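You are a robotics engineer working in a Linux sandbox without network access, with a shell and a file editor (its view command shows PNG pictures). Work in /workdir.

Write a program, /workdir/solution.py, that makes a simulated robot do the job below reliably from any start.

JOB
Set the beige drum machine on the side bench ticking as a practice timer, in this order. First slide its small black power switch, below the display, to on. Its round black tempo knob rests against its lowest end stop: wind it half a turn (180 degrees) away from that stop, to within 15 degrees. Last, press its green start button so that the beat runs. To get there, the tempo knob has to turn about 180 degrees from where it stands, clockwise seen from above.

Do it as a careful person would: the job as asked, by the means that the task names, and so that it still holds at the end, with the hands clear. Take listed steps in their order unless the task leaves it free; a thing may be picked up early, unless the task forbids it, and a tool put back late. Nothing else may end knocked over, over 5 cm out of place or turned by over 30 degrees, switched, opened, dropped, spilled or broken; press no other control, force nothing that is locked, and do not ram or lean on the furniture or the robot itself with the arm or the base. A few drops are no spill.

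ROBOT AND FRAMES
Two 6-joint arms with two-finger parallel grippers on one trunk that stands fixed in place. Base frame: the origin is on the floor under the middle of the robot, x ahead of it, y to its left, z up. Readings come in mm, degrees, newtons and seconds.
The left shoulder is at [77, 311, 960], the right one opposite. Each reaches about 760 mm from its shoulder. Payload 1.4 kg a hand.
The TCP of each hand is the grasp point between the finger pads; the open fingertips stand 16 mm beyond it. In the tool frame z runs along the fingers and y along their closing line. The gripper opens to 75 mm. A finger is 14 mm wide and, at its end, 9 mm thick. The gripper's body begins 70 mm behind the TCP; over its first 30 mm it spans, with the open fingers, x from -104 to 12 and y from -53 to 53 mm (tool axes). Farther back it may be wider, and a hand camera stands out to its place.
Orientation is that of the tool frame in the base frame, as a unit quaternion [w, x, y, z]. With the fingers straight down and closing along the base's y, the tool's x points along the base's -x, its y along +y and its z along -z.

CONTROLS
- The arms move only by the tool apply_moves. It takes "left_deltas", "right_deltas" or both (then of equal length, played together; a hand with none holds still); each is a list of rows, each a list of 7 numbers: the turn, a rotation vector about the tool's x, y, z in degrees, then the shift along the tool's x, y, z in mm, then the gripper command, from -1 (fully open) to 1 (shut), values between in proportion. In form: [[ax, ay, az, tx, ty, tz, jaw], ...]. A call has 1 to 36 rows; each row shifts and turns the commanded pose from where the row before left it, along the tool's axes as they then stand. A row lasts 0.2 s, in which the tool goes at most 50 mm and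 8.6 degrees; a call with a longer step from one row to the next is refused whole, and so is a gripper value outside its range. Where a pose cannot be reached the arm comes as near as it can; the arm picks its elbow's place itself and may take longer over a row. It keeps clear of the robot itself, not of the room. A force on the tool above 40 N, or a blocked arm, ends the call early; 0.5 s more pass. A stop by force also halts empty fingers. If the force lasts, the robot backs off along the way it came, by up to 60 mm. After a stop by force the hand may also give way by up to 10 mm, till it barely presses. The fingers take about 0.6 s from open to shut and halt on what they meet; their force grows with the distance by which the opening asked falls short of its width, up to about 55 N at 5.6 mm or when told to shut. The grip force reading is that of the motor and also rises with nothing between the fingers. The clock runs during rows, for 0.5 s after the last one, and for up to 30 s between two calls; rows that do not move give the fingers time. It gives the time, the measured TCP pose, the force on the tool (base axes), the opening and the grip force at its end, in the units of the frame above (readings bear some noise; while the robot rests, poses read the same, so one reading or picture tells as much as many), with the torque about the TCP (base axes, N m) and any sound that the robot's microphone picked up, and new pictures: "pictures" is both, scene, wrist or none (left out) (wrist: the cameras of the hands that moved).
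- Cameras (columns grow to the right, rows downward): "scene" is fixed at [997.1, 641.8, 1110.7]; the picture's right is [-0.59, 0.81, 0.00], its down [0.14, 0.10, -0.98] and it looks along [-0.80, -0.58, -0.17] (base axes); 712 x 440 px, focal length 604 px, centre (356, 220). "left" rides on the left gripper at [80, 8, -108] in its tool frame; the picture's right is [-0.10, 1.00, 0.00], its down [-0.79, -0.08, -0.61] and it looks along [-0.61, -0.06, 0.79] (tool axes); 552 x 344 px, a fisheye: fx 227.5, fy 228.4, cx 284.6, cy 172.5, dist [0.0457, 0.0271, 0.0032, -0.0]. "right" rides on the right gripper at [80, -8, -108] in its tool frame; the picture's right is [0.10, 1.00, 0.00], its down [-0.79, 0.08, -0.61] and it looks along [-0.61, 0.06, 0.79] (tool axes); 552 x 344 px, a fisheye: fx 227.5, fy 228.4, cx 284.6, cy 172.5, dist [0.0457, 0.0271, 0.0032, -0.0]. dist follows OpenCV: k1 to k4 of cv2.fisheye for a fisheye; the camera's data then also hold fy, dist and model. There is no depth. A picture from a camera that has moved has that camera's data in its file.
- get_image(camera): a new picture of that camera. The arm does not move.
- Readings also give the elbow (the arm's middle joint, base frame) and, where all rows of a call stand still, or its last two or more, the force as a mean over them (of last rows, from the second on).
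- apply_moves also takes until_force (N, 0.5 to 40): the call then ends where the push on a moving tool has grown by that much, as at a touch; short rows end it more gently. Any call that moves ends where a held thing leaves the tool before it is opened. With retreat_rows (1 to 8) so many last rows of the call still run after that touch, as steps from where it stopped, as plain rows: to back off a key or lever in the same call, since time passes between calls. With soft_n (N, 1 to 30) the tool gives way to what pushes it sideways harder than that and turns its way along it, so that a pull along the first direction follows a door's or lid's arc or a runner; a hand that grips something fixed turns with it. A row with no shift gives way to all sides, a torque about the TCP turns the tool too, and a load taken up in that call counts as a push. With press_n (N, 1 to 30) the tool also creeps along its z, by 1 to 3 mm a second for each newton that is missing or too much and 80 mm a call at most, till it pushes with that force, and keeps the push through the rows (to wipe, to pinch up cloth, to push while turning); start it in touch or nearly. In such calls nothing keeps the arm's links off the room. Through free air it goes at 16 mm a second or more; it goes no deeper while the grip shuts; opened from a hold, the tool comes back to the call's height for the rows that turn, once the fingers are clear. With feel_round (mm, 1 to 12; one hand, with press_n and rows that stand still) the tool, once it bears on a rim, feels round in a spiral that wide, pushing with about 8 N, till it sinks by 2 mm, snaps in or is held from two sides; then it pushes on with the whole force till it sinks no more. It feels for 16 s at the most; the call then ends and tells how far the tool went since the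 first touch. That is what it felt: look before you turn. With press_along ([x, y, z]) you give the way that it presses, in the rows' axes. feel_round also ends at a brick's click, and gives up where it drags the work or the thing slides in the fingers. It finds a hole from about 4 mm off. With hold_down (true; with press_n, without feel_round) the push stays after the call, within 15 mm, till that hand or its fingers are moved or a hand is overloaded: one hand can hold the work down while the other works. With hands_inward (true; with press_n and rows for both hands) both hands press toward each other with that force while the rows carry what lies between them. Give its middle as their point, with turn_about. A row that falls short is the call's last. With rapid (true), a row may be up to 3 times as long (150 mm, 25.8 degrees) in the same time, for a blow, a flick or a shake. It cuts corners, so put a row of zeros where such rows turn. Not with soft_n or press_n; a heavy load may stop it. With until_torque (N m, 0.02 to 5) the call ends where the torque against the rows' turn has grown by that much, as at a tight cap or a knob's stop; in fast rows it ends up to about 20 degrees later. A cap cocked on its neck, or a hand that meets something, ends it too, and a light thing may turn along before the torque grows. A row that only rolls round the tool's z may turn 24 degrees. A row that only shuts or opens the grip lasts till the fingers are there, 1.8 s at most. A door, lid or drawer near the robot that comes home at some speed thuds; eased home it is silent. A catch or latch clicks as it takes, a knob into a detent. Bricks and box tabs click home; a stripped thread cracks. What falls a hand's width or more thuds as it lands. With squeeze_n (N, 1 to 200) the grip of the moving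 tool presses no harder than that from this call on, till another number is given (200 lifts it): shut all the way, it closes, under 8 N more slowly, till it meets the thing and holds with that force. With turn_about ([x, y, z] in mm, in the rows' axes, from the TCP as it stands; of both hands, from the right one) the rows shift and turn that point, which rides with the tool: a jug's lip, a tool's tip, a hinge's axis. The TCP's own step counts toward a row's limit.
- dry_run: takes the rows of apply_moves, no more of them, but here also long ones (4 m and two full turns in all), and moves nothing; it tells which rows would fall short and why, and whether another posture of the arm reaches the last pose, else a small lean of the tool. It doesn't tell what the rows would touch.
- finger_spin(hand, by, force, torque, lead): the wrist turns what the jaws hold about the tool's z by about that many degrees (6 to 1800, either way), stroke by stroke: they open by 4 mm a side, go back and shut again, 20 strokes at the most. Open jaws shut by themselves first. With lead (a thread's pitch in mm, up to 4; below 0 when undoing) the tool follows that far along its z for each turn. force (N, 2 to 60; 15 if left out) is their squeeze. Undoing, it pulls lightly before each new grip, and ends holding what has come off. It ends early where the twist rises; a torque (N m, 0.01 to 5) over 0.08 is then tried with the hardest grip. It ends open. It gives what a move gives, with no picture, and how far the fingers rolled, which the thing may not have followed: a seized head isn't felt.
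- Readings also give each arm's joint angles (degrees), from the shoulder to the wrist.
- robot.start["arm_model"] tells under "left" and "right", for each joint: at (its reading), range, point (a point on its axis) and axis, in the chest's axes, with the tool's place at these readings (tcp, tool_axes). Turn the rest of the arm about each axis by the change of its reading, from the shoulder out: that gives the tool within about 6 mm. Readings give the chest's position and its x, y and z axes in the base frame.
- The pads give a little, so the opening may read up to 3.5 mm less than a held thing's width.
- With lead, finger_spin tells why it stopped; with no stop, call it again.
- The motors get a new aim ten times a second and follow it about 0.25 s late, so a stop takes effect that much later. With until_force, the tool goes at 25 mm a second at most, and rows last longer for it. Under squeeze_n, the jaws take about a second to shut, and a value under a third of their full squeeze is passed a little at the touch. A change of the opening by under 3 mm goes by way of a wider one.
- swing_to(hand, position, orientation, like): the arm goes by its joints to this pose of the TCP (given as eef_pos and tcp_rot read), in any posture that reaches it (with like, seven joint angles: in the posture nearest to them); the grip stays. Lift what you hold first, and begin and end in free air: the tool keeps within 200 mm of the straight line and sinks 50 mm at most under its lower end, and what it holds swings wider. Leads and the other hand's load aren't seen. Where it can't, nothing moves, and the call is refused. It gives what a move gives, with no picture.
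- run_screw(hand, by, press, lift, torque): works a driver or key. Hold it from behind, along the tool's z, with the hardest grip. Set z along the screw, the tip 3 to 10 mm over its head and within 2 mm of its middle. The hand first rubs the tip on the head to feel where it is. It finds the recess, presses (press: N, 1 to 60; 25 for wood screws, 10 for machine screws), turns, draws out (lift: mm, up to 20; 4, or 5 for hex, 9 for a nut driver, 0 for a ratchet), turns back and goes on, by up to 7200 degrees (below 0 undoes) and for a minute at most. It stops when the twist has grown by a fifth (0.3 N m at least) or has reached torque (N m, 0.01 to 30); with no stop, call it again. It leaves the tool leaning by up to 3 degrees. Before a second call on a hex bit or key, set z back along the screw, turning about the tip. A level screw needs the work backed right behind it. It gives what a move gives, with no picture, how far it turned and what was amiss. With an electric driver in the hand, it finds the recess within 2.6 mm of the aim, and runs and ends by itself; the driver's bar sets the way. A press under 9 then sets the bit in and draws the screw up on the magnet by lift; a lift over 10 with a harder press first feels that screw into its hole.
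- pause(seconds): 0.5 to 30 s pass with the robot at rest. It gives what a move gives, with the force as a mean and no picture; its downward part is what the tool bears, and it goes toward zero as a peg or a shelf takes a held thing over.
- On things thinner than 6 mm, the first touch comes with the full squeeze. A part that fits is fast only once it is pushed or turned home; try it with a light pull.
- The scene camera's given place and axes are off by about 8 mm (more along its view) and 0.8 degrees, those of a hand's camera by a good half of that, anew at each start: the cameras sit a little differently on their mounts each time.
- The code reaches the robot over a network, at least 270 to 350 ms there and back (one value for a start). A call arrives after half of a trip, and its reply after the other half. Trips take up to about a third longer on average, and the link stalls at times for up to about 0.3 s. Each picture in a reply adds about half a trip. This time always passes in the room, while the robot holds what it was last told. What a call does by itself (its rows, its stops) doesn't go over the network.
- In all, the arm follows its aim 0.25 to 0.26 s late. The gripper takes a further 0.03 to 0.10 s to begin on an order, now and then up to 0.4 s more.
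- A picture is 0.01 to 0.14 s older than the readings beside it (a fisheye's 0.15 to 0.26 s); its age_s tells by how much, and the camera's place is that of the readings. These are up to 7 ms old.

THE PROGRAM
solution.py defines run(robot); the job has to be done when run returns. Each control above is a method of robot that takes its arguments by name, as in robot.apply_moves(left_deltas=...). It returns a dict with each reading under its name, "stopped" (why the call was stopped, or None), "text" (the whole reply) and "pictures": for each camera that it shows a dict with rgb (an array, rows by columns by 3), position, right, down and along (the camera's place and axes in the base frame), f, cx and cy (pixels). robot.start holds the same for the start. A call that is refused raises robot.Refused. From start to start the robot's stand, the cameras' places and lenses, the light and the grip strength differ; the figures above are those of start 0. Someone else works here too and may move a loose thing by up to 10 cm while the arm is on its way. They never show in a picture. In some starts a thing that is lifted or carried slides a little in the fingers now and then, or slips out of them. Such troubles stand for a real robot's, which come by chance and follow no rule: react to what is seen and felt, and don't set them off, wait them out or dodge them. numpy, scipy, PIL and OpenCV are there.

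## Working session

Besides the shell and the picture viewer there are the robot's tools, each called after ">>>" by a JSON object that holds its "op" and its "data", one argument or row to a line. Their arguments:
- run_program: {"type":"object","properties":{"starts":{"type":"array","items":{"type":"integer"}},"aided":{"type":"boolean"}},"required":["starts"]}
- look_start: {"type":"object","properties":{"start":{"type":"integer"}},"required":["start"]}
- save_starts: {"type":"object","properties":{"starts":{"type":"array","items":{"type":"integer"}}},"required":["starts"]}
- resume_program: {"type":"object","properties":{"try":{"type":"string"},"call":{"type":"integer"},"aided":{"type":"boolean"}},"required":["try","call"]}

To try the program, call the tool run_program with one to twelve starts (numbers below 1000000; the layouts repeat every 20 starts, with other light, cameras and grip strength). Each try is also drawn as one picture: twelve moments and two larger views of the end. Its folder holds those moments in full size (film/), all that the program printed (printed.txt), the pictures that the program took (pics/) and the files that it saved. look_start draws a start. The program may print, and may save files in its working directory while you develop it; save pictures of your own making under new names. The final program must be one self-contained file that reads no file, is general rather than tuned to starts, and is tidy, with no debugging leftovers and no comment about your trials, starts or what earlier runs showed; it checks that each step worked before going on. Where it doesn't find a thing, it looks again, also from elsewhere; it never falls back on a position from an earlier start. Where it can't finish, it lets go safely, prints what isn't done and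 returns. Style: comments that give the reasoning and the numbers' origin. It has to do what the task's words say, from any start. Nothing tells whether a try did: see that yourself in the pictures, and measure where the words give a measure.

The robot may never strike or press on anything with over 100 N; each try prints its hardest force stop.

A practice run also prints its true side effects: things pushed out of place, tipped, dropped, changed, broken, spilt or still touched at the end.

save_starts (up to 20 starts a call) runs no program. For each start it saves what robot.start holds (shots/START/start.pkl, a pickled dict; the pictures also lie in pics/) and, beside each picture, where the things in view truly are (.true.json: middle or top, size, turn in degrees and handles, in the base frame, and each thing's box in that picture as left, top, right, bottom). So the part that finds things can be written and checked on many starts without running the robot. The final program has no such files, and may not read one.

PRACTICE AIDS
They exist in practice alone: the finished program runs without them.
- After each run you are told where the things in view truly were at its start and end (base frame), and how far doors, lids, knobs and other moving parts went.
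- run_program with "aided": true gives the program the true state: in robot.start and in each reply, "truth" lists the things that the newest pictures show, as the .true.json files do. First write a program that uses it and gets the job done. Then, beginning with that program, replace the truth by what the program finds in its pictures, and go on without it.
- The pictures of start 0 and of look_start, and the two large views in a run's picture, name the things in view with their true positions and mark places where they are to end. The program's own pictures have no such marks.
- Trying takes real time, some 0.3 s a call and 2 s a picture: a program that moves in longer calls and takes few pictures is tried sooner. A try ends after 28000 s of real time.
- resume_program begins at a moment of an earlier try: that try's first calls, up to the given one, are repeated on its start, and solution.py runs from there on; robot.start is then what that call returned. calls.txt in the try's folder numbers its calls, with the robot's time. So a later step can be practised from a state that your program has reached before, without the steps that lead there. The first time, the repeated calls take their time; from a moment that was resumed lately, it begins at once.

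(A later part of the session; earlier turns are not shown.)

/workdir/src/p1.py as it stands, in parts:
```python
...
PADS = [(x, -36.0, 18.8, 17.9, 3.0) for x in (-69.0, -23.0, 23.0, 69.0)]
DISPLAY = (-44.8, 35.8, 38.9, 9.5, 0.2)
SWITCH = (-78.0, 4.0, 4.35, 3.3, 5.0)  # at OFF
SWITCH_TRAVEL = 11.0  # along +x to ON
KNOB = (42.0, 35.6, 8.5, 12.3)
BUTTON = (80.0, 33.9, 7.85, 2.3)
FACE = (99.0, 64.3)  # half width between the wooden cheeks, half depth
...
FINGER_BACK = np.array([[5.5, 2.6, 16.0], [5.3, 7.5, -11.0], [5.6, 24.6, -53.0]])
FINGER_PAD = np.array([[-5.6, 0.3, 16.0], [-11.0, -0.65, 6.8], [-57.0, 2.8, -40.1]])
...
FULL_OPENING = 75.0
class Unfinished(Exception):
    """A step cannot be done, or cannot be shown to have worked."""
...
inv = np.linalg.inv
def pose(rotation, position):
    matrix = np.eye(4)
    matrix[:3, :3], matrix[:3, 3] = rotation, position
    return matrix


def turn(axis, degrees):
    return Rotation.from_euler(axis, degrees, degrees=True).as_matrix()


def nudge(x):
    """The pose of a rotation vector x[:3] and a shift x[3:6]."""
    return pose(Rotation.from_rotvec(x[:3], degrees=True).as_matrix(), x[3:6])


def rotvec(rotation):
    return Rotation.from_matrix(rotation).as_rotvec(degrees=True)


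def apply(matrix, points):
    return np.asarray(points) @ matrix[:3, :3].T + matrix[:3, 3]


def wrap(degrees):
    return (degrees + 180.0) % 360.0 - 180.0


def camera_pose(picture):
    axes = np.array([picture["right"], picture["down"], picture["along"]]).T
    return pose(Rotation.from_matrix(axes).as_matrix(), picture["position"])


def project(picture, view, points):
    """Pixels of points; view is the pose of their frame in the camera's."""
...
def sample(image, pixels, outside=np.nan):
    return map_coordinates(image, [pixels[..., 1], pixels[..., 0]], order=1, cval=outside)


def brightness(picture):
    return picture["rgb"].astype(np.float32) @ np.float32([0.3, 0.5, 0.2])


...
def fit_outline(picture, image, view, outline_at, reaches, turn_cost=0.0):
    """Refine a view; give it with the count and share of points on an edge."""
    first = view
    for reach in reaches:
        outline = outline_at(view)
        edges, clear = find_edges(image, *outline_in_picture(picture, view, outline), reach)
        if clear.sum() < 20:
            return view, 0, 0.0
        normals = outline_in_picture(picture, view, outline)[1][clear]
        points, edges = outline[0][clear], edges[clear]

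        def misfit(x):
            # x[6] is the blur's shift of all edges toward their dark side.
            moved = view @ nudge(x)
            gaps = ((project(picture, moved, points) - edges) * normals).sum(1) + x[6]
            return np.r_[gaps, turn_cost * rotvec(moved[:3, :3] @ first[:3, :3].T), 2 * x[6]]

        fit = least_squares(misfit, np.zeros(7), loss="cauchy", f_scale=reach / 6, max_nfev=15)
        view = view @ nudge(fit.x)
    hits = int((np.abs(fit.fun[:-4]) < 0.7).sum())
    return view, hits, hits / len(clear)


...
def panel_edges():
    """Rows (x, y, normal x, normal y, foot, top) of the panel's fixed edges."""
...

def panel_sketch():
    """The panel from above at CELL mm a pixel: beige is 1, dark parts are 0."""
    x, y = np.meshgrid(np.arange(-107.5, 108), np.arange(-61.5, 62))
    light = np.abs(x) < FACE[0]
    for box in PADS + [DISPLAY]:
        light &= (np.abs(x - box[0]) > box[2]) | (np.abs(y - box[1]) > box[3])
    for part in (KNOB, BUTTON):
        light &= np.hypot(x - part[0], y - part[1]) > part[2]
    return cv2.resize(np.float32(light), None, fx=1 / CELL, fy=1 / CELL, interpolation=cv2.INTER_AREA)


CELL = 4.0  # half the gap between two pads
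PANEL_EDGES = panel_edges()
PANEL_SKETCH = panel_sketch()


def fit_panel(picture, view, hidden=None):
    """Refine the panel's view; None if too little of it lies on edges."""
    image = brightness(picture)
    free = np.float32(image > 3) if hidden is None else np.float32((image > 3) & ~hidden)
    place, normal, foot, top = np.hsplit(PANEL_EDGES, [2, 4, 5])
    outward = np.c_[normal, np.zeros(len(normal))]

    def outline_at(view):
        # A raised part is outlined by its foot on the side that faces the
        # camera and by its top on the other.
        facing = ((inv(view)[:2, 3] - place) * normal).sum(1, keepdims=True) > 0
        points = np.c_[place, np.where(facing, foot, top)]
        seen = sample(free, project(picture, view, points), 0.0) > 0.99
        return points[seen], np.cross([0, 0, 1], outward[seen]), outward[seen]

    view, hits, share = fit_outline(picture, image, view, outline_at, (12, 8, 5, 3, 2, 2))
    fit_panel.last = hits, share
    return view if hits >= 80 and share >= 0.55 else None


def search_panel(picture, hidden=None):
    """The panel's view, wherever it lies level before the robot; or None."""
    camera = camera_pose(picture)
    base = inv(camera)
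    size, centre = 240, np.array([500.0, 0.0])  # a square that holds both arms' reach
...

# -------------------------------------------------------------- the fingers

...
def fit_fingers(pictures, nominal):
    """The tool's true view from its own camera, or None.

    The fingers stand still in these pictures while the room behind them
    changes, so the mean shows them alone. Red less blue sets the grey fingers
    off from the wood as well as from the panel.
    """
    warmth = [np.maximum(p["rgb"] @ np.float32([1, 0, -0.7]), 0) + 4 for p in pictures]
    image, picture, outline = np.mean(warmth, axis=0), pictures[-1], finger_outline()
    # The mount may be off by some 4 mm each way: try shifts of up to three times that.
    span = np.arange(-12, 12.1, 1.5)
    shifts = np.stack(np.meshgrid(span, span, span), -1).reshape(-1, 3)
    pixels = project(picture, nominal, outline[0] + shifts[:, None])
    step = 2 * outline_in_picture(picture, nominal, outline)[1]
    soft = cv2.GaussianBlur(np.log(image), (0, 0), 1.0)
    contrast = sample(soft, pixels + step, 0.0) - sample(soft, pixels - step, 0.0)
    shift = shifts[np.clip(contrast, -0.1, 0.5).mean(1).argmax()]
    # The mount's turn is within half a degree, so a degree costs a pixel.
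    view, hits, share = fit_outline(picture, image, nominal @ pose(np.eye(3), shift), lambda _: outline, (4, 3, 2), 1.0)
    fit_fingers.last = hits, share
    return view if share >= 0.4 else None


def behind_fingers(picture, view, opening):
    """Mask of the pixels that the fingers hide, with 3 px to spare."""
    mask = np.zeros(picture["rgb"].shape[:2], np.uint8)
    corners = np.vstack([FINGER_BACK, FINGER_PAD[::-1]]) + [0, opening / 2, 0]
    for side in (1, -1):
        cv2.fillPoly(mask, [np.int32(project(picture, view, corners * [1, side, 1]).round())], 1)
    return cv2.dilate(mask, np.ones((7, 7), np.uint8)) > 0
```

```bash
cd /workdir; python - <<'E'
s=open('src/p1.py').read()
a=s.index('def panel_sketch():'); b=s.index('# -------------------------------------------------------------- the fingers')
s=s[:a]+'''def panel_sketch():
    """The panel from above at CELL mm a pixel: beige is 1, dark parts are 0."""
    x, y = np.meshgrid(np.arange(-107.5, 108), np.arange(-61.5, 62))
    light = np.abs(x) < FACE[0]
    for box in PADS + [DISPLAY, SWITCH]:
        light &= (np.abs(x - box[0]) > box[2]) | (np.abs(y - box[1]) > box[3])
    for part in (KNOB, BUTTON):
        light &= np.hypot(x - part[0], y - part[1]) > part[2]
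    return cv2.resize(np.float32(light), None, fx=1 / CELL, fy=1 / CELL, interpolation=cv2.INTER_AREA)


CELL = 4.0  # half the gap between two pads
PANEL_EDGES = panel_edges()
PANEL_SKETCH = panel_sketch()


def from_above(picture, free, view, shape):
    """The plane z = 0 of a view at CELL mm a pixel, and the part of it that is seen."""
    cells = np.dstack(np.meshgrid(range(shape[1]), range(shape[0]))) - (np.array(shape[::-1]) - 1) / 2
    pixels = project(picture, view, np.dstack([CELL * cells, np.zeros(shape)]))
    # Blur by about half a cell, or near things would be sampled as noise.
    blur = np.clip(picture["f"] / abs(inv(view)[2, 3]), 0.5, 3.0)
    soft = cv2.GaussianBlur(brightness(picture), (0, 0), blur)
    return sample(soft, pixels, 0.0), sample(free, pixels, 0.0) > 0.99


def detail(image, seen):
    """An image less its mean over about a pad's width; 0 where it is not seen."""
    weight = np.float32(seen)
    mean = cv2.GaussianBlur(image * weight, (0, 0), 4) / (cv2.GaussianBlur(weight, (0, 0), 4) + 1e-6)
    return (image - mean) * weight


def fit_panel(picture, free, view):
    """Refine the panel's view on the free pixels; None if it is not the panel."""
    place, normal, foot, top = np.hsplit(PANEL_EDGES, [2, 4, 5])
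    outward = np.c_[normal, np.zeros(len(normal))]

    def outline_at(view):
        # A raised part is outlined by its foot on the side that faces the
        # camera and by its top on the other.
        facing = ((inv(view)[:2, 3] - place) * normal).sum(1, keepdims=True) > 0
        points = np.c_[place, np.where(facing, foot, top)]
        seen = sample(free, project(picture, view, points), 0.0) > 0.99
        return points[seen], np.cross([0, 0, 1], outward[seen]), outward[seen]

    view, share = fit_outline(picture, brightness(picture), view, outline_at, (12, 8, 5, 3, 2, 2))
    above, seen = from_above(picture, free, view, PANEL_SKETCH.shape)
    # The panel lies level, and the readings are off by 6 degrees or so.
    level = (camera_pose(picture) @ view)[2, 2] > np.cos(np.radians(15))
    fit_panel.last = share, seen.mean(), 0
    if not level or share < 0.6 or seen.mean() < 0.5:
        return None
    # Lettering, grille and shadows are not in the sketch, so it is never perfect.
    likeness = np.corrcoef(above[seen], PANEL_SKETCH[seen])[0, 1]
    fit_panel.last = share, seen.mean(), likeness
    return view if likeness > 0.6 else None


def search_panel(picture, free):
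    """The panel's view, wherever it lies level before the robot; or None."""
    camera, size = camera_pose(picture), 240  # a square of cells that holds both arms' reach
    middle = (size - 1) / 2
    sketch = detail(PANEL_SKETCH, np.ones(PANEL_SKETCH.shape))
    sketch_middle = (np.array(sketch.shape[::-1]) - 1) / 2
    # A faint grain keeps blank regions from matching by chance.
    grain = np.float32(np.random.default_rng(0).normal(0, 0.05, (size, size)))
    matches = []
    # A match bears some 5 % in scale and 5 degrees in heading.
    for z in camera[2, 3] - np.geomspace(60, 900, 34):
        if not 650 < z < 920:  # bench heights, below the shoulders
            continue
        plane = inv(camera) @ pose(np.eye(3), [500, 0, z])
        above, seen = from_above(picture, free, plane, (size, size))
        above = detail(np.log(above + 10), seen)
        for heading in range(0, 360, 8):
            spin = cv2.getRotationMatrix2D((middle, middle), heading, 1)
            turned = cv2.warpAffine(above, spin, (size, size)) + grain
            _, score, _, corner = cv2.minMaxLoc(cv2.matchTemplate(turned, sketch, cv2.TM_CCOEFF_NORMED))
            offset = turn("z", heading) @ [*CELL * (corner + sketch_middle - middle), 0]
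            matches.append((score, plane @ pose(turn("z", heading), offset)))
    matches.sort(key=lambda match: -match[0])
    for k,(score, guess) in enumerate(matches[:8]):
        view = fit_panel(picture, free, guess)
        search_panel.last = k, score
        if view is not None:
            return view
    return None


'''+s[b:]
a=s.index('def behind_fingers')
s=s[:a]+'''def free_pixels(picture, fingers=None, opening=FULL_OPENING):
    """1 where the room shows, 0 on the lens's black rim and within 3 px of a finger."""
    hidden = np.uint8(brightness(picture) < 3)
    if fingers is not None:
        corners = np.vstack([FINGER_BACK, FINGER_PAD[::-1]]) + [0, opening / 2, 0]
        for side in (1, -1):
            cv2.fillPoly(hidden, [np.int32(project(picture, fingers, corners * [1, side, 1]).round())], 1)
    return 1 - np.float32(cv2.dilate(hidden, np.ones((7, 7), np.uint8)))
'''
s=s.replace('''"""Refine a view; give it with the count and share of points on an edge."""''','''"""Refine a view; give it with the share of the outline that lies on edges."""''')
s=s.replace('return view, 0, 0.0','return view, 0.0').replace('''    hits = int((np.abs(fit.fun[:-4]) < 0.7).sum())
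    return view, hits, hits / len(clear)''','''    return view, (np.abs(fit.fun[:-4]) < 0.7).sum() / len(clear)''')
s=s.replace('view, hits, share = fit_outline(picture, image, nominal','view, share = fit_outline(picture, image, nominal').replace('fit_fingers.last = hits, share','fit_fingers.last = share')
open('src/p1.py','w').write(s)
E
cat > dev/t1.py <<'E'
import sys,pickle,time,json
sys.path.insert(0,'src')
from p1 import *
np.set_printoptions(precision=0,suppress=True,linewidth=200)
def tcp(r,h):
    q=r[h+'_tcp_rot']; return pose(Rotation.from_quat([*q[1:],q[0]]).as_matrix(),r[h+'_eef_pos'])
def do(name,r,F):
    for c,p in r['pictures'].items():
        t=time.time(); free=free_pixels(p)
        if c!='scene':
            if c not in F: F[c]=fit_fingers([p],inv(camera_pose(p))@tcp(r,c))
            free=free_pixels(p,F[c],r[c+'_gripper_width'])
        v=search_panel(p,free)
        B=None if v is None else camera_pose(p)@v
        print(name,c[0],'k %d ncc %.2f'%search_panel.last,'%.2f %.2f %.2f'%fit_panel.last,'NONE' if v is None else np.r_[B[:3,3],rotvec(B[:3,:3]@turn('z',90))],flush=True)
if sys.argv[1]=='s':
    for s in range(20): do(s,pickle.load(open(f'shots/{s}/start.pkl','rb')),{})
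else:
    for run in ['003_start1','004_start6','004_start7','004_start8']:
        F={}
        for i,r in enumerate(pickle.load(open(f'runs/{run}/log.pkl','rb'))):
            if i and (run[2]=='3' or i in (3,4,9,60,61,65)): do(run[-1]+'.'+str(i),r,F)
E
export OMP_NUM_THREADS=1 OPENBLAS_NUM_THREADS=1; python dev/t1.py s > /tmp/a.txt 2>&1 & python dev/t1.py r > /tmp/b.txt 2>&1; wait; paste /tmp/a.txt /tmp/b.txt | tr -s ' '
```

```text
0 s k 0 ncc 0.49 0.81 0.88 0.74 [496. -5. 778. 0. 1. -1.]	1.2 r k 0 ncc 0.79 0.97 1.00 0.86 [419. 8. 788. 1. -1. 2.]
0 r k 0 ncc 0.62 0.97 0.59 0.89 [506. 5. 784. -0. 1. 1.]	1.3 r k 0 ncc 0.73 0.99 1.00 0.86 [419. 10. 788. 1. -1. 1.]
0 l k 0 ncc 0.68 0.85 0.99 0.82 [512. -13. 801. -1. 0. -0.]	1.4 r k 0 ncc 0.71 0.98 0.97 0.82 [417. 9. 788. 1. -1. 1.]
1 s k 0 ncc 0.45 0.71 0.56 0.74 [408. 2. 776. 0. 0. 1.]	1.5 r k 0 ncc 0.61 0.99 0.81 0.79 [416. 10. 786. 2. -1. 2.]
1 r k 0 ncc 0.82 0.97 0.93 0.89 [418. 10. 786. 1. -1. 2.]	1.6 r k 0 ncc 0.63 0.96 0.97 0.80 [418. 5. 787. 1. -1. 1.]
1 l k 0 ncc 0.71 0.98 0.85 0.88 [428. 3. 788. -1. 1. 6.]	1.7 r k 0 ncc 0.69 1.00 0.97 0.84 [417. 5. 783. 1. -1. 1.]
2 s k 0 ncc 0.69 0.98 0.95 0.83 [465. 8. 783. 0. 0. 0.]	1.8 r k 0 ncc 0.62 0.98 0.89 0.84 [418. 4. 783. 1. -1. 1.]
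2 r k 0 ncc 0.59 0.96 0.71 0.87 [448. 21. 795. 3. 2. 1.]	1.9 r k 0 ncc 0.69 1.00 0.94 0.85 [416. 3. 781. 1. -1. 2.]
2 l k 0 ncc 0.67 0.83 1.00 0.82 [481. 4. 794. -1. 0. 1.]	1.10 r k 0 ncc 0.59 0.85 0.80 0.75 [416. 16. 787. 1. -2. 2.]
3 s k 0 ncc 0.68 0.95 0.97 0.85 [510. -0. 786. 0. -0. 0.]	1.11 r k 0 ncc 0.56 0.95 0.82 0.81 [411. 18. 784. 1. -2. 2.]
3 r k 0 ncc 0.57 0.96 0.68 0.88 [500. -13. 769. -1. 2. -0.]	1.12 r k 0 ncc 0.64 0.94 0.90 0.76 [419. 10. 788. 1. -2. 1.]
3 l k 0 ncc 0.66 0.77 0.93 0.85 [518. 11. 772. 1. 3. 3.]	1.13 r k 0 ncc 0.63 0.98 0.80 0.80 [414. 2. 787. 1. -1. 1.]
4 s k 0 ncc 0.52 0.84 0.99 0.69 [411. -7. 792. -0. -0. -0.]	1.14 r k 0 ncc 0.57 0.96 0.65 0.80 [409. -2. 785. 2. -0. 1.]
4 r k 0 ncc 0.78 0.95 0.94 0.87 [391. 10. 791. 1. 2. 4.]	1.15 r k 0 ncc 0.62 0.96 0.84 0.77 [416. 10. 789. 1. -1. 2.]
4 l k 0 ncc 0.80 0.99 0.93 0.86 [413. 3. 790. -1. 1. 2.]	1.16 r k 0 ncc 0.64 0.97 0.83 0.75 [416. 10. 789. 1. -1. 1.]
5 s k 0 ncc 0.62 0.98 1.00 0.82 [445. 4. 790. -0. 1. 0.]	1.17 r k 0 ncc 0.67 0.97 0.85 0.78 [416. 10. 789. 1. -1. 2.]
5 r k 0 ncc 0.61 0.95 0.75 0.88 [463. -33. 770. -5. 2. -1.]	1.18 r k 0 ncc 0.70 0.98 0.86 0.82 [416. 10. 789. 1. -1. 1.]
5 l k 0 ncc 0.66 0.97 0.77 0.90 [463. -25. 802. -4. -0. -0.]	1.19 r k 0 ncc 0.69 0.98 0.90 0.82 [416. 10. 789. 1. -1. 1.]
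6 s k 0 ncc 0.50 0.63 0.69 0.82 [508. 0. 790. -0. 0. -0.]	1.22 l k 0 ncc 0.63 0.97 0.99 0.85 [434. -5. 795. -3. 1. 6.]
6 r k 0 ncc 0.55 0.95 0.61 0.87 [506. -4. 795. 0. 0. 0.]	1.23 l k 0 ncc 0.61 0.98 0.99 0.88 [413. -13. 788. -3. 1. 6.]
6 l k 7 ncc 0.39 0.38 1.00 0.00 NONE	1.24 l k 0 ncc 0.56 0.95 0.94 0.80 [421. -7. 792. -3. 1. 6.]
7 s k 0 ncc 0.64 0.89 0.98 0.80 [415. -2. 796. -1. 0. 0.]	1.25 l k 0 ncc 0.65 0.99 0.93 0.85 [421. -7. 789. -2. 1. 6.]
7 r k 0 ncc 0.53 0.97 0.75 0.87 [396. -31. 781. -2. 4. -4.]	1.26 l k 0 ncc 0.66 0.98 0.97 0.87 [421. -9. 788. -1. 1. 6.]
7 l k 0 ncc 0.67 0.81 1.00 0.83 [408. 11. 767. 1. 4. 2.]	1.27 l k 0 ncc 0.48 0.87 0.69 0.82 [412. -9. 789. -2. 2. 6.]
8 s k 0 ncc 0.51 0.87 0.83 0.76 [455. 0. 795. -1. 0. -1.]	1.28 l k 0 ncc 0.49 0.81 0.88 0.79 [409. -4. 789. -1. 2. 6.]
8 r k 0 ncc 0.60 0.99 0.73 0.87 [459. 10. 794. 3. 2. -3.]	1.29 l k 0 ncc 0.58 0.97 0.73 0.85 [426. 0. 789. -2. -1. 6.]
8 l k 0 ncc 0.62 0.78 1.00 0.81 [464. -18. 796. -2. 2. 0.]	1.30 s k 7 ncc 0.36 0.17 1.00 0.00 NONE
9 s k 1 ncc 0.44 0.67 0.93 0.68 [521. 3. 786. 0. 1. -0.]	1.30 l k 0 ncc 0.57 0.97 0.92 0.83 [422. -7. 790. -2. 1. 6.]
9 r k 0 ncc 0.58 0.94 0.62 0.86 [498. 17. 788. 1. 1. 2.]	1.31 s k 7 ncc 0.36 0.21 0.87 0.00 NONE
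9 l k 0 ncc 0.68 0.83 1.00 0.82 [516. 10. 772. 1. 0. 0.]	1.31 l k 0 ncc 0.60 0.96 0.93 0.83 [422. -7. 790. -2. 1. 6.]
10 s k 0 ncc 0.56 0.88 0.97 0.72 [417. -9. 797. -1. 1. 1.]	1.32 s k 3 ncc 0.38 0.65 0.55 0.71 [413. 6. 779. 0. -0. 1.]
10 r k 0 ncc 0.60 0.95 0.70 0.88 [408. 22. 797. 1. -2. 4.]	1.32 l k 0 ncc 0.59 0.97 0.94 0.83 [422. -7. 790. -2. 1. 6.]
10 l k 0 ncc 0.67 0.83 1.00 0.83 [444. 33. 757. 3. 0. 4.]	1.33 s k 4 ncc 0.37 0.68 0.55 0.71 [413. 7. 780. 1. -0. 0.]
11 s k 0 ncc 0.56 0.85 0.96 0.80 [453. 1. 797. -1. 1. -1.]	1.33 l k 0 ncc 0.59 0.96 0.93 0.83 [422. -7. 790. -2. 1. 6.]
11 r k 0 ncc 0.57 0.95 0.65 0.87 [461. 9. 800. 0. -2. 2.]	1.34 s k 0 ncc 0.41 0.66 0.55 0.74 [409. 3. 777. 0. -0. 1.]
11 l k 0 ncc 0.62 0.80 1.00 0.83 [455. -4. 771. 1. 1. -1.]	1.34 l k 0 ncc 0.59 0.97 0.95 0.84 [422. -7. 790. -2. 1. 6.]
12 s k 0 ncc 0.45 0.80 0.89 0.70 [506. 15. 786. 0. -0. -1.]	6.3 r k 0 ncc 0.59 0.90 0.81 0.82 [506. -7. 791. -0. 0. -0.]
12 r k 0 ncc 0.52 0.94 0.56 0.86 [490. 6. 784. 1. 3. 1.]	6.4 r k 0 ncc 0.63 0.89 0.86 0.81 [507. -6. 790. -0. 0. -0.]
12 l k 0 ncc 0.55 0.79 1.00 0.82 [489. -19. 790. -2. 4. 0.]	6.9 r k 0 ncc 0.65 0.97 0.91 0.78 [507. -2. 793. 0. -0. 0.]
13 s k 0 ncc 0.61 0.81 1.00 0.76 [411. -12. 788. -0. 0. -0.]	6.60 l k 0 ncc 0.57 0.82 0.97 0.76 [502. 7. 781. 3. -3. -3.]
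13 r k 0 ncc 0.61 0.97 0.86 0.87 [413. -1. 783. 1. 1. -2.]	6.61 l k 0 ncc 0.56 0.83 1.00 0.71 [505. 1. 785. 2. -3. -3.]
13 l k 0 ncc 0.64 0.78 1.00 0.82 [407. 5. 766. 2. 1. -0.]	6.65 l k 0 ncc 0.57 0.84 0.98 0.72 [506. 1. 785. 2. -3. -3.]
14 s k 0 ncc 0.58 0.96 0.95 0.81 [463. -0. 787. -0. 1. 0.]	7.3 r k 0 ncc 0.59 0.88 1.00 0.82 [405. -10. 786. 1. 4. -4.]
14 r k 0 ncc 0.56 1.00 0.81 0.88 [451. -35. 770. -3. 5. -3.]	7.4 r k 0 ncc 0.59 0.89 1.00 0.82 [405. -10. 786. 1. 4. -4.]
14 l k 0 ncc 0.70 0.97 0.77 0.91 [457. -17. 794. -2. 1. -0.]	7.9 r k 0 ncc 0.60 0.98 0.84 0.84 [399. -13. 787. -0. 4. -3.]
15 s k 0 ncc 0.63 0.95 0.93 0.87 [524. 5. 784. 1. 1. 1.]	7.60 l k 0 ncc 0.66 0.85 1.00 0.78 [418. 11. 773. 2. 3. 2.]
15 r k 0 ncc 0.56 0.96 0.63 0.87 [501. 11. 780. 0. 1. 2.]	7.61 l k 0 ncc 0.62 0.83 1.00 0.73 [419. 12. 775. 2. 2. 2.]
15 l k 0 ncc 0.68 1.00 0.69 0.89 [527. 11. 792. 2. -2. 2.]	7.65 l k 0 ncc 0.62 0.82 1.00 0.73 [419. 12. 775. 2. 2. 2.]
16 s k 0 ncc 0.60 0.86 0.98 0.81 [411. -1. 799. 0. 0. -0.]	8.3 r k 0 ncc 0.52 0.92 0.93 0.81 [463. 5. 801. 4. 1. -2.]
16 r k 0 ncc 0.62 0.98 0.73 0.87 [427. 12. 787. 2. -2. -0.]	8.4 r k 0 ncc 0.54 0.91 0.98 0.81 [463. 5. 801. 4. 1. -2.]
16 l k 0 ncc 0.63 0.98 0.71 0.89 [413. -21. 806. -1. -3. -4.]	8.9 r k 0 ncc 0.54 0.99 0.91 0.84 [457. 6. 793. 4. 2. -1.]
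17 s k 0 ncc 0.59 0.94 0.82 0.84 [459. 9. 776. 1. 0. -0.]	8.60 l k 0 ncc 0.59 0.80 1.00 0.77 [459. -10. 786. -1. 3. -0.]
17 r k 0 ncc 0.52 0.99 0.52 0.87 [466. 41. 807. 4. -4. 2.]	8.61 l k 0 ncc 0.57 0.79 1.00 0.73 [460. -7. 784. -1. 3. -0.]
17 l k 0 ncc 0.67 0.81 1.00 0.83 [418. -2. 780. 1. -1. -5.]	8.65 l k 0 ncc 0.58 0.80 1.00 0.73 [460. -7. 784. -1. 3. -0.]
18 s k 0 ncc 0.67 0.91 0.93 0.85 [462. -14. 785. -0. 0. 1.]	
18 r k 0 ncc 0.56 0.96 0.62 0.88 [456. -6. 785. -2. 1. 1.]	
18 l k 0 ncc 0.63 0.80 0.97 0.86 [451. 13. 769. 3. -1. -1.]	
19 s k 1 ncc 0.40 0.62 0.65 0.71 [471. -31. 805. -3. 4. 3.]	
19 r k 0 ncc 0.59 1.00 0.79 0.87 [453. -1. 788. 1. 3. -1.]	
19 l k 0 ncc 0.62 0.79 1.00 0.81 [445. -16. 797. -2. 2. -1.]	
```

```bash
cd /workdir; cat > src/p2.py <<'E'


# ------------------------------------------------------ reading the controls


def switch_slide(picture, view):
    """How far the switch stands from OFF: where a nub-sized patch is darkest."""
    slides = np.arange(-3, SWITCH_TRAVEL + 3.1, 0.25)
    x, y = np.meshgrid(np.linspace(-1, 1, 9) * SWITCH[2], np.linspace(-2, 2, 5))
    patch = np.dstack([x + SWITCH[0], y + SWITCH[1], np.full(x.shape, SWITCH[4] / 2)])
    image = brightness(picture)
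    shades = [sample(image, project(picture, view, patch + [s, 0, 0])).mean() for s in slides]
    return slides[np.argmin(shades)]


def pointer_angle(picture, view):
    """The direction of the white line on the knob, anticlockwise from the panel's x."""
    angles = np.arange(360)
    rays = np.linspace(2, 6.5, 10)[:, None] * np.exp(1j * np.radians(angles))
    points = np.dstack([42 + rays.real, 36 + rays.imag, np.full(rays.shape, 13.0)])
    shades = sample(brightness(picture), project(picture, view, points)).mean(0)
    return angles[gaussian_filter1d(shades, 5, mode="wrap").argmax()]


# ------------------------------------------------------------------- the arm

# How far a joint's aim must lead before friction lets it follow: about two
# thirds of the lag that the readings show, shoulder to wrist.
DEAD_BAND = np.array([0.15, 0.55, 0.45, 0.35, 0.25, 0.25])
ELBOW, WRIST = 2, 3
# The TCP lies 44 mm off the roll axis and 250 mm below the wrist. Leaning out
# by that ratio sets the wrist right over the fingertips, so the hand can turn
# on the spot while the heavy joints rest.
LEAN = 10.0
MOST_LEAN = 42.0  # beyond this the camera comes within 40 mm of the panel
FINGERS_DOWN = np.diag([-1.0, 1.0, -1.0])
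# Hand straight ahead of its own shoulder, at the height at which it starts.
PARKED = np.array([0.0, 5.0, 90.0, 85.0, 90.0, 0.0])


def tip_place(tool):
    """Where the fingertips' middle is, with the height of their lowest corner."""
    corners = apply(tool, np.array([FINGER_BACK[0], FINGER_PAD[0]]) * [1, 0, 1])
    return np.r_[corners[:, :2].mean(0), corners[:, 2].min()]


class Arm:
    """One arm, steered joint by joint toward places in the panel's frame."""

    def __init__(self, robot, side):
        self.robot, self.side = robot, side
        model = robot.start["arm_model"][side]
        self.real = np.any(model["axis"], axis=1)  # one of the seven joints is a dummy
        self.rest, self.points, self.axes, limits = (
            np.array(model[key], float)[self.real] for key in ("at", "point", "axis", "range"))
        self.axes /= np.linalg.norm(self.axes, axis=1, keepdims=True)
        self.low, self.high = limits[:, 0] + 4, limits[:, 1] - 4
        self.low[ELBOW] = 28.0  # a straighter elbow magnifies every error
        self.chest = pose(np.transpose(robot.start["chest axes"]), robot.start["chest position"])
        self.tcp = pose(Rotation.from_matrix(np.transpose(model["tool_axes"])).as_matrix(), model["tcp"])
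        self.shoulder = apply(self.chest, self.points[0])
        self.take(robot.start)
        self.aim = self.joints  # the joint angles last commanded
        self.opening = FULL_OPENING  # the opening last commanded
        self.offsets = np.zeros(6)  # true joint angles less their readings
        self.panel = None  # its pose in the base frame, as this arm has it
        self.fingers = None  # the tool's view from the hand camera
        self.open_pictures = [robot.start["pictures"][side]]
        self.picture = self.view = None

    def take(self, reply):
        self.reply = reply
        self.joints = np.array(reply[self.side + "_joint angles"])[self.real]
        self.width = reply[self.side + "_gripper_width"]

    def forward(self, joints):
        """The tool's pose in the base frame at these joint angles."""
        turns = Rotation.from_rotvec(self.axes * (joints - self.rest)[:, None], degrees=True).as_matrix()
        chain = self.chest
        for rotation, point in zip(turns, self.points):
            chain = chain @ pose(rotation, point - rotation @ point)
        return chain @ self.tcp

    def tool(self, joints=None):
        """The tool's pose in the panel's frame."""
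        return inv(self.panel) @ self.forward((self.joints if joints is None else joints) + self.offsets)

    def tip(self):
        return tip_place(self.tool())

    def heading(self):
        """Where the hand faces on the panel: at right angles to its closing line."""
        line = self.tool()[:2, 1]
        return np.degrees(np.arctan2(-line[0], line[1]))

    def bearing(self, point):
        """The heading from the shoulder to a point: the wrist is straight there."""
        way = point[:2] - apply(inv(self.panel), [*self.shoulder[:2], self.panel[2, 3]])[:2]
        return np.degrees(np.arctan2(way[1], way[0]))

    def solve(self, point, heading, steady=False, start=None):
        """Joint angles that set the tip there, with the closing line level.

        The hand leans farther out where the reach needs it. With steady, the
        elbow rests and the lean gives instead: the fewer joints a small move
        needs, the less their friction spoils it.
        """
        start = self.joints if start is None else start
        wanted = turn("z", heading) @ turn("y", -LEAN) @ FINGERS_DOWN
        low, high = np.minimum(self.low, start - 1e-3), np.maximum(self.high, start + 1e-3)

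        def misfit(joints):
            tool = self.tool(joints)
            twist = rotvec(wanted.T @ tool[:3, :3]) * [5, 0.2, 5]
            return np.r_[5 * (tip_place(tool) - point), twist, 10 * steady * (joints - start)[ELBOW]]

        joints = least_squares(misfit, start, bounds=(low, high)).x
        tool = self.tool(joints)
        if np.linalg.norm(tip_place(tool) - point) > 1 or -tool[2, 2] < np.cos(np.radians(MOST_LEAN)):
            raise Unfinished(f"the {self.side} arm cannot reach there")
        return joints

    def move(self, goals=(), opening=None, pace=20.0, pictures="wrist", **options):
        """Go through joint goals at pace mm a row, then rest till all is still."""
        if opening is not None:
            self.opening = opening
        at, aim, poses = self.joints, self.aim, [self.forward(self.aim)]
        for goal in goals:
            # A joint that is to move is led by its dead band, or by the lag it
            # already has; the cap keeps a blocked joint from winding up.
            way, moving = np.sign(goal - at), np.abs(goal - at) > DEAD_BAND / 6
            lead = np.clip(way * (aim - at), DEAD_BAND, 3.5 * DEAD_BAND)
            last, aim, at = aim, np.where(moving, goal + way * lead, aim), np.where(moving, goal, at)
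            path = [self.forward(joints) for joints in np.linspace(last, aim, 9)]
            steps = [inv(a) @ b for a, b in zip(path, path[1:])]
            # A row may turn 8.6 degrees; small paces turn more slowly too.
            longest = max(max(np.linalg.norm(s[:3, 3]) / pace, np.linalg.norm(rotvec(s[:3, :3])) / min(pace, 7)) for s in steps)
            poses += [self.forward(joints) for joints in np.linspace(last, aim, int(8 * longest) + 2)[1:]]
        # The arm trails by 0.25 s and a picture is up to 0.26 s old.
        poses += [poses[-1]] * 3
        jaw = 1 - 2 * self.opening / FULL_OPENING
        steps = [inv(a) @ b for a, b in zip(poses, poses[1:])]
        rows = [[*map(float, rotvec(s[:3, :3])), *map(float, s[:3, 3]), jaw] for s in steps]
        self.aim = aim
        while rows:
            batch, rows = rows[:36], rows[36:]
            self.take(self.robot.apply_moves(
                **{self.side + "_deltas": batch}, pictures="none" if rows else pictures, **options))
            if self.reply["stopped"]:
                self.aim = self.joints
                raise Unfinished(f"the {self.side} arm was stopped: {self.reply['stopped']}")

    def see(self):
        """Place the panel, and so the tip on it, from the last reply's picture."""
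        picture = self.reply["pictures"][self.side]
        if self.opening == FULL_OPENING:
            self.open_pictures.append(picture)
            fingers = fit_fingers(self.open_pictures, inv(camera_pose(picture)) @ self.forward(self.joints))
            self.fingers = self.fingers if fingers is None else fingers
        if self.fingers is None:
            raise Unfinished(f"the {self.side} camera does not make out its fingers")
        free = free_pixels(picture, self.fingers, self.width)
        view = fit_panel(picture, free, self.fingers @ inv(self.tool()))
        view = search_panel(picture, free) if view is None else view
        if view is None:
            raise Unfinished(f"the {self.side} camera lost the drum machine")
        self.picture, self.view = picture, view
        self.panel = self.forward(self.joints + self.offsets) @ inv(self.fingers) @ view

    def go(self, point, heading, steady=False, **options):
        self.move([self.solve(point, heading, steady)], **options)
        self.see()

    def settle(self, point, heading, aside, below, above):
        """Correct by sight till the tip is within these bounds of the point."""
        for _ in range(12):
            miss = self.tip() - point
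            if np.hypot(*miss[:2]) > 15:
                raise Unfinished("the drum machine is no longer under the hand")
            if np.hypot(*miss[:2]) <= aside and -below <= miss[2] <= above and abs(wrap(self.heading() - heading)) < 4:
                return
            # A height that will do is left alone: the shoulder moves in jerks.
            height = point[2] + (miss[2] if -below / 2 <= miss[2] <= above / 2 else 0)
            self.go([*point[:2], height], heading, steady=True, pace=4)
        raise Unfinished(f"the {self.side} hand does not settle on its place")

    def hover(self, point, heading, opening):
        """Come from anywhere to 25 mm over a point: twice the knob's height."""
        # Before it has seen the panel itself, an arm may be 40 mm off.
        self.rise(60)
        if self.tip()[2] > 130:
            back = turn("z", heading) @ [-45, 0, 0]
            self.go(np.r_[point[:2], 115] + back, heading, opening=FULL_OPENING)
        for _ in range(4):
            self.go([*point[:2], 55], heading)
            if np.hypot(*(self.tip() - point)[:2]) < 15:
                break
        self.go([*point[:2], 25], heading, opening=opening, pace=10)
        self.settle(np.r_[point[:2], 25], heading, 3, 7, 7)

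    def rise(self, height):
        """Draw the hand back along its fingers till the tip is that high."""
        tool = self.tool()
        short = height - tip_place(tool)[2]
        if short > 10:
            self.move([self.solve(tip_place(tool) + short * tool[:3, 2] / tool[2, 2], self.heading())], pace=10, pictures="none")

    def park(self):
        if self.panel is not None:
            self.rise(70)
        if np.abs(self.joints - PARKED).max() > 3:
            self.move([PARKED], opening=FULL_OPENING, pace=30, pictures="none")

    def learn_offsets(self, point, headings):
        """Fit the joints' offsets to what the camera sees at these headings.

        They reach 6 degrees, which would swing the tip 5 mm off its spot
        during a stroke and drag the machine along.
        """
        sights = []
        for heading in headings:
            self.go(point, heading, steady=True)
            sights.append((self.joints, self.tool()))

        def misfit(x):
            base = inv(self.panel @ nudge(x[6:]))
            gaps = [inv(tool) @ base @ self.forward(joints + x[:6]) for joints, tool in sights]
            # The camera is good to 0.5 mm and 0.25 degrees; offsets are some 3 degrees.
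            return np.r_[np.ravel([[*gap[:3, 3] / 0.5, *rotvec(gap[:3, :3]) / 0.25] for gap in gaps]), x[:6] / 3]

        fit = least_squares(misfit, np.r_[self.offsets, np.zeros(6)])
        self.fit = fit
        self.offsets = fit.x[:6]
        self.panel = self.forward(self.joints + self.offsets) @ inv(sights[-1][1])


# ------------------------------------------------------------------- the job


class Job:
    def __init__(self, robot):
        self.robot = robot
        self.arms = [Arm(robot, side) for side in ("left", "right")]
        self.working = None  # the arm that is at the machine
        self.panel = None  # where the machine was seen last
        self.stop_angle = None  # the pointer's direction at the knob's stop

    def look_round(self, pictures):
        for picture in pictures:
            view = search_panel(picture, free_pixels(picture))
            if view is not None:
                panel = camera_pose(picture) @ view
                self.panel = pose(turn("z", np.degrees(np.arctan2(panel[1, 0], panel[0, 0]))), panel[:3, 3])
                return True
        return False

    def arm_for(self, control):
        """The arm whose shoulder is nearest to a control, with the other out of its way."""
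        if self.working is not None:
            self.panel = self.working.panel
        place = apply(self.panel, [*control[:2], 0])
        arm, other = sorted(self.arms, key=lambda arm: np.linalg.norm((arm.shoulder - place)[:2]))
        other.park()
        arm.panel, self.working = self.panel, arm
        return arm

    def switch_on(self):
        arm = self.arm_for(SWITCH)
        point = np.array([SWITCH[0] + SWITCH_TRAVEL + 1.0, SWITCH[1] + 1, 0.0])
        heading = 90 if abs(wrap(arm.bearing(point) - 90)) < 90 else -90
        arm.hover(point, heading, 46)
        print("slide", switch_slide(arm.picture, arm.view))
        arm.settle(point + [0, 0, 9], heading, 2, 3, 4)
        arm.settle(point + [0, 0, -1], heading, 2, 3, 2.5)
        for opening in (34, 26, 18, 12, 7):
            arm.move(opening=opening, squeeze_n=12)
            arm.see()
        arm.move(opening=40)
        arm.see()
        print("slide", switch_slide(arm.picture, arm.view))

    def wind_knob(self):
        arm = self.arm_for(KNOB)
        point = np.array([KNOB[0], KNOB[1], 3.0])
        middle = arm.bearing(point)
        arm.hover(point, middle, 40)
        arm.learn_offsets(point + [0, 0, 25], middle + np.array([0, -30, 30]))
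        self.stop_angle = pointer_angle(arm.picture, arm.view)
        arm.settle(point + [0, 0, 18], middle + 30, 2, 4, 4)
        for _ in range(5):
            wound = (self.stop_angle - pointer_angle(arm.picture, arm.view) + 45) % 360 - 45
            print("wound", wound)
            if abs(180 - wound) < 5:
                return
            stroke = np.clip(180 - wound, -60, 60)
            self.swivel(arm, point, middle + stroke / 2)
            arm.see()
            arm.settle(point, middle + stroke / 2, 1.5, 2, 2.5)
            arm.move(opening=0, squeeze_n=15)
            arm.move()
            arm.see()
            self.swivel(arm, arm.tip(), arm.heading() - stroke)
            arm.see()
            arm.move(opening=36)
            arm.see()

    def swivel(self, arm, point, heading):
        now, goals = arm.heading(), [arm.joints]
        point = np.r_[point[:2], arm.tip()[2]]
        for step in np.linspace(now, now + wrap(heading - now), 5)[1:]:
            goals.append(arm.solve(point, step, True, goals[-1]))
        arm.move(goals[1:], pace=5)

    def start_beat(self):
        arm = self.arm_for(BUTTON)
        point = np.array([BUTTON[0], BUTTON[1] + 2, BUTTON[3]])
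        heading = arm.bearing(point)
        arm.hover(point, heading, 0)
        arm.settle(point + [0, 0, 8], heading, 2, 3, 3)
        for depth in (2, 0, -2, -4, -6, -6):
            arm.go(point + [0, 0, depth], heading, True, pace=3)
        arm.rise(40)
        for _ in range(4):
            arm.move()
            arm.see()


def run(robot):
    job = Job(robot)
    try:
        if not job.look_round([robot.start["pictures"][name] for name in ("right", "left", "scene")]):
            raise Unfinished("the drum machine was not found")
        job.switch_on()
        job.wind_knob()
        job.start_beat()
    except Unfinished as why:
        print("Not done:", why)
    for arm in job.arms:
        arm.park()
E
cat > src/dbg.py <<'E'


# ======== development harness ========
import pickle, sys, traceback, time
np.set_printoptions(precision=1, suppress=True, linewidth=220, sign=' ')
_LOG = []
_SEEN = set()
class _Proxy:
    def __init__(s, r): s.r = r; s.start = r.start; s.Refused = r.Refused; _LOG.append(dict(reply=r.start))
    def __getattr__(s, n):
        f = getattr(s.r, n)
        def g(*a, **k):
            r = f(*a, **k); _LOG.append(dict(name=n, args=k, reply=r))
            for l in r['text'].split('\n'):
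                if not l.startswith(('left', 'right', 'chest', 'time_s', 'truth')): print('   TEXT', len(_LOG) - 1, l[:200])
            return r
        return g
def _truth(r):
    t = {x['name']: x for x in r.get('truth') or []}
    o = [f"{k[:2]}={t[n]['now']}" for k, n in (('sw', 'drum machine power switch'), ('kn', 'tempo knob'), ('bt', 'start button')) if n in t]
    if 'drum machine' in t: o.append(f"M={t['drum machine']['centre']} {t['drum machine']['yaw']}".replace('.0', ''))
    return ' '.join(o)
_see = Arm.see
def see(s):
    _see(s)
    T = s.tool(); r = s.reply
    _LOG[-1].update(side=s.side, view=s.view, fingers=s.fingers, tool=T, aim=s.aim, joints=s.joints, offsets=s.offsets)
    print(len(_LOG) - 1, s.side[0], 't%.0f' % r['time_s'], 'tip', s.tip(), 'hd %.1f lean %.1f roll %.1f' % (s.heading(), np.degrees(np.arccos(-T[2, 2])), np.degrees(T[2, 1])), 'w %.1f' % s.width,
          'lag', s.aim - s.joints, 'F', np.array(r[s.side + '_wrist_force']), _truth(r))
Arm.see = see
_lo = Arm.learn_offsets
def lo(s, *a):
    _lo(s, *a); print('offsets', s.offsets)
Arm.learn_offsets = lo
_run = run
def run(robot):
    try: _run(_Proxy(robot))
    except Exception: traceback.print_exc(file=sys.stdout)
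    pickle.dump(_LOG, open('log.pkl', 'wb'))
E
cat src/p1.py src/p2.py src/dbg.py > solution.py; python -c "import solution"
```

```text
(no output)
```

>>> {"op": "run_program", "data": {
  "starts": [2],
  "aided": true
}}

```text
start 2: the program ran to its end; ended at 223 s after 79 calls; force stops 0; side effects: none; picture: runs/005_start2/film.png
truly, at the start (base frame, mm): drum machine power switch middle [464.0, 78.0, 788.0], slid to 0.0 (shut 0.0, open 11.0); tempo knob middle [496.0, -42.0, 792.0], turned to 0.0 degrees (shut 0.0, open 270.0); start button middle [494.0, -80.0, 786.0], slid to -0.0 (shut 0.0, open 2.0); clap pad middle [424.0, -69.0, 787.0], slid to -0.0 (shut 0.0, open 2.0); hat pad middle [424.0, -23.0, 787.0], slid to -0.0 (shut 0.0, open 2.0); snare pad middle [424.0, 23.0, 787.0], slid to -0.0 (shut 0.0, open 2.0); kick pad middle [424.0, 69.0, 787.0], slid to -0.0 (shut 0.0, open 2.0); drum machine middle [460.0, 0.0, 770.0], turned -90.0 degrees
truly, at the end (base frame, mm): drum machine power switch middle [462.0, 67.0, 788.0], slid to 11.0 (shut 0.0, open 11.0); tempo knob middle [493.0, -42.0, 792.0], turned to 184.6 degrees (shut 0.0, open 270.0); start button middle [491.0, -80.0, 786.0], slid to -0.0 (shut 0.0, open 2.0); kick pad middle [422.0, 70.0, 787.0], slid to -0.0 (shut 0.0, open 2.0); clap pad middle [421.0, -68.0, 787.0], slid to -0.0 (shut 0.0, open 2.0); snare pad middle [422.0, 24.0, 787.0], slid to -0.0 (shut 0.0, open 2.0); hat pad middle [421.0, -22.0, 787.0], slid to -0.0 (shut 0.0, open 2.0); drum machine middle [457.0, 0.0, 770.0], turned -91.0 degrees; recorder power switch middle [659.0, -234.0, 786.0], slid to 0.0 (shut 0.0, open 11.0); yellow jack plug middle [647.0, 280.0, 759.0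], turned 126.0 degrees; blue jack plug middle [647.0, 370.0, 759.0], turned -129.0 degrees; orange usb stick middle [612.0, 140.0, 757.0], turned -90.0 degrees; yellow jack plug middle [647.0, 220.0, 759.0], turned -129.0 degrees; headphone plug middle [660.0, -367.0, 759.0], turned 90.0 degrees
truly, parts that move: drum machine power switch slides from 0 (shut) to 11 (open) mm: 0 at the start, 0 to 11 on the way, 11 at the end; tempo knob turns from 0 (shut) to 270 (open) degrees: 0 at the start, 0 to 184.6 on the way, 184.6 at the end; start button slides from 0 (shut) to 2 (open) mm: -0 at the start, -0 to 1.5 on the way, -0 at the end; clap pad slides from 0 (shut) to 2 (open) mm: -0 at the start, -0 to -0 on the way, -0 at the end; hat pad slides from 0 (shut) to 2 (open) mm: -0 at the start, -0 to -0 on the way, -0 at the end; snare pad slides from 0 (shut) to 2 (open) mm: -0 at the start, -0 to -0 on the way, -0 at the end; kick pad slides from 0 (shut) to 2 (open) mm: -0 at the start, -0 to -0 on the way, -0 at the end; record button slides from 0 (shut) to 2 (open) mm: -0 at the start, -0 to -0 on the way, -0 at the end
an 8.1 roll -0.3 w 36.4 lag [-0.2  0.3  0.3 -0.2 -0.1  0.4] F [ 6.3  3.7  1.6] sw=11.0 kn=184.6 bt=-0.0 M=[457, 0, 770] -91
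wound 178
63 r t183 tip [ 82.4  41.9  58. ] hd 116.6 lean 10.0 roll -0.8 w 36.4 lag [-0.1 -0.7 -0.  -0.4  0.  -0.5] F [ 6.5  3.  -0.3] sw=11.0 kn=184.6 bt=-0.0 M=[457, 0, 770] -91
64 r t186 tip [ 82.3  33.6  22.5] hd 117.2 lean 9.6 roll 0.2 w 8.4 lag [ 0.2 -0.7 -0.2  0.  -0.  -0.1] F [-2.7 -1.1 -1. ] sw=11.0 kn=184.6 bt=-0.0 M=[457, 0, 770] -91
65 r t189 tip [ 79.4  35.8  24.1] hd 117.6 lean 10.3 roll 0.1 w 0.0 lag [ 0.1 -0.7  0.1 -0.6  0.3  0.4] F [-1.6 -1.3 -1. ] sw=11.0 kn=184.6 bt=-0.0 M=[457, 0, 770] -91
66 r t192 tip [ 78.4  36.8  11.6] hd 117.0 lean 9.9 roll 0.2 w 0.0 lag [ 0.1  0.6  0.3 -0.3  0.4  0.3] F [-3.8 -1.   1. ] sw=11.0 kn=184.6 bt=-0.0 M=[457, 0, 770] -91
67 r t195 tip [ 80.6  34.4   2.3] hd 117.6 lean 8.8 roll -0.2 w 0.0 lag [ 0.1  0.6  0.1 -0.4  0.3  0.1] F [-6.1 -3.3  1.8] sw=11.0 kn=184.6 bt=0.8 M=[457, 0, 770] -91
68 r t197 tip [ 80.4  34.5   2.4] hd 117.4 lean 8.8 roll -0.1 w 0.0 lag [-0.   0.6  0.1 -0.7 -0.1  0.4] F [-2.9 -2.4  1.6] sw=11.0 kn=184.6 bt=0.7 M=[457, 0, 770] -91
69 r t199 tip [ 80.4  34.7   2.6] hd 117.2 lean 8.8 roll 0.1 w 0.0 lag [-0.1  0.6  0.3 -1.3 -0.2  0.5] F [-6.2 -2.7  0.8] sw=11.0 kn=184.6 bt=0.6 M=[457, 0, 770] -91
   TEXT 70 heard: click
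70 r t201 tip [ 80.4  34.8   1.7] hd 117.2 lean 8.8 roll 0.1 w 0.0 lag [-0.1  1.1  0.4 -1.7  0.3  0.5] F [-5.4 -2.6  2.5] sw=11.0 kn=184.6 bt=1.5 M=[457, 0, 770] -91
71 r t204 tip [ 80.3  34.9   1.5] hd 117.0 lean 8.8 roll 0.1 w 0.0 lag [ 0.1  1.7  0.4 -1.8  0.3  0.3] F [-3.2 -2.4  3.6] sw=11.0 kn=184.6 bt=1.5 M=[457, 0, 770] -91
72 r t206 tip [ 80.4  34.9   1.5] hd 117.2 lean 8.8 roll 0.1 w 0.0 lag [ 0.1  2.3  0.4 -1.8  0.5 -0.1] F [-5.1 -1.9  6. ] sw=11.0 kn=184.6 bt=1.5 M=[457, 0, 770] -91
74 r t211 tip [ 81.9  31.9  38. ] hd 117.3 lean 9.5 roll -0.1 w 0.0 lag [-0.1 -1.2  0.5 -0.3  0.4 -0.2] F [ 0.9  1.9 -2.2] sw=11.0 kn=184.6 bt=-0.0 M=[457, 0, 770] -91
75 r t213 tip [ 82.   32.   38.2] hd 117.3 lean 9.5 roll -0.1 w 0.0 lag [-0.1 -1.2  0.5 -0.3  0.4 -0.2] F [ 0.6  1.5 -0.9] sw=11.0 kn=184.6 bt=-0.0 M=[457, 0, 770] -91
76 r t215 tip [ 82.   32.1  38.4] hd 117.3 lean 9.5 roll -0.1 w 0.0 lag [-0.1 -1.2  0.5 -0.3  0.4 -0.2] F [ 2.2  1.1 -1. ] sw=11.0 kn=184.6 bt=-0.0 M=[457, 0, 770] -91
77 r t217 tip [ 82.   32.2  38.5] hd 117.3 lean 9.6 roll -0.1 w 0.0 lag [-0.1 -1.2  0.5 -0.3  0.4 -0.2] F [ 1.9  0.9 -1.7] sw=11.0 kn=184.6 bt=-0.0 M=[457, 0, 770] -91
```

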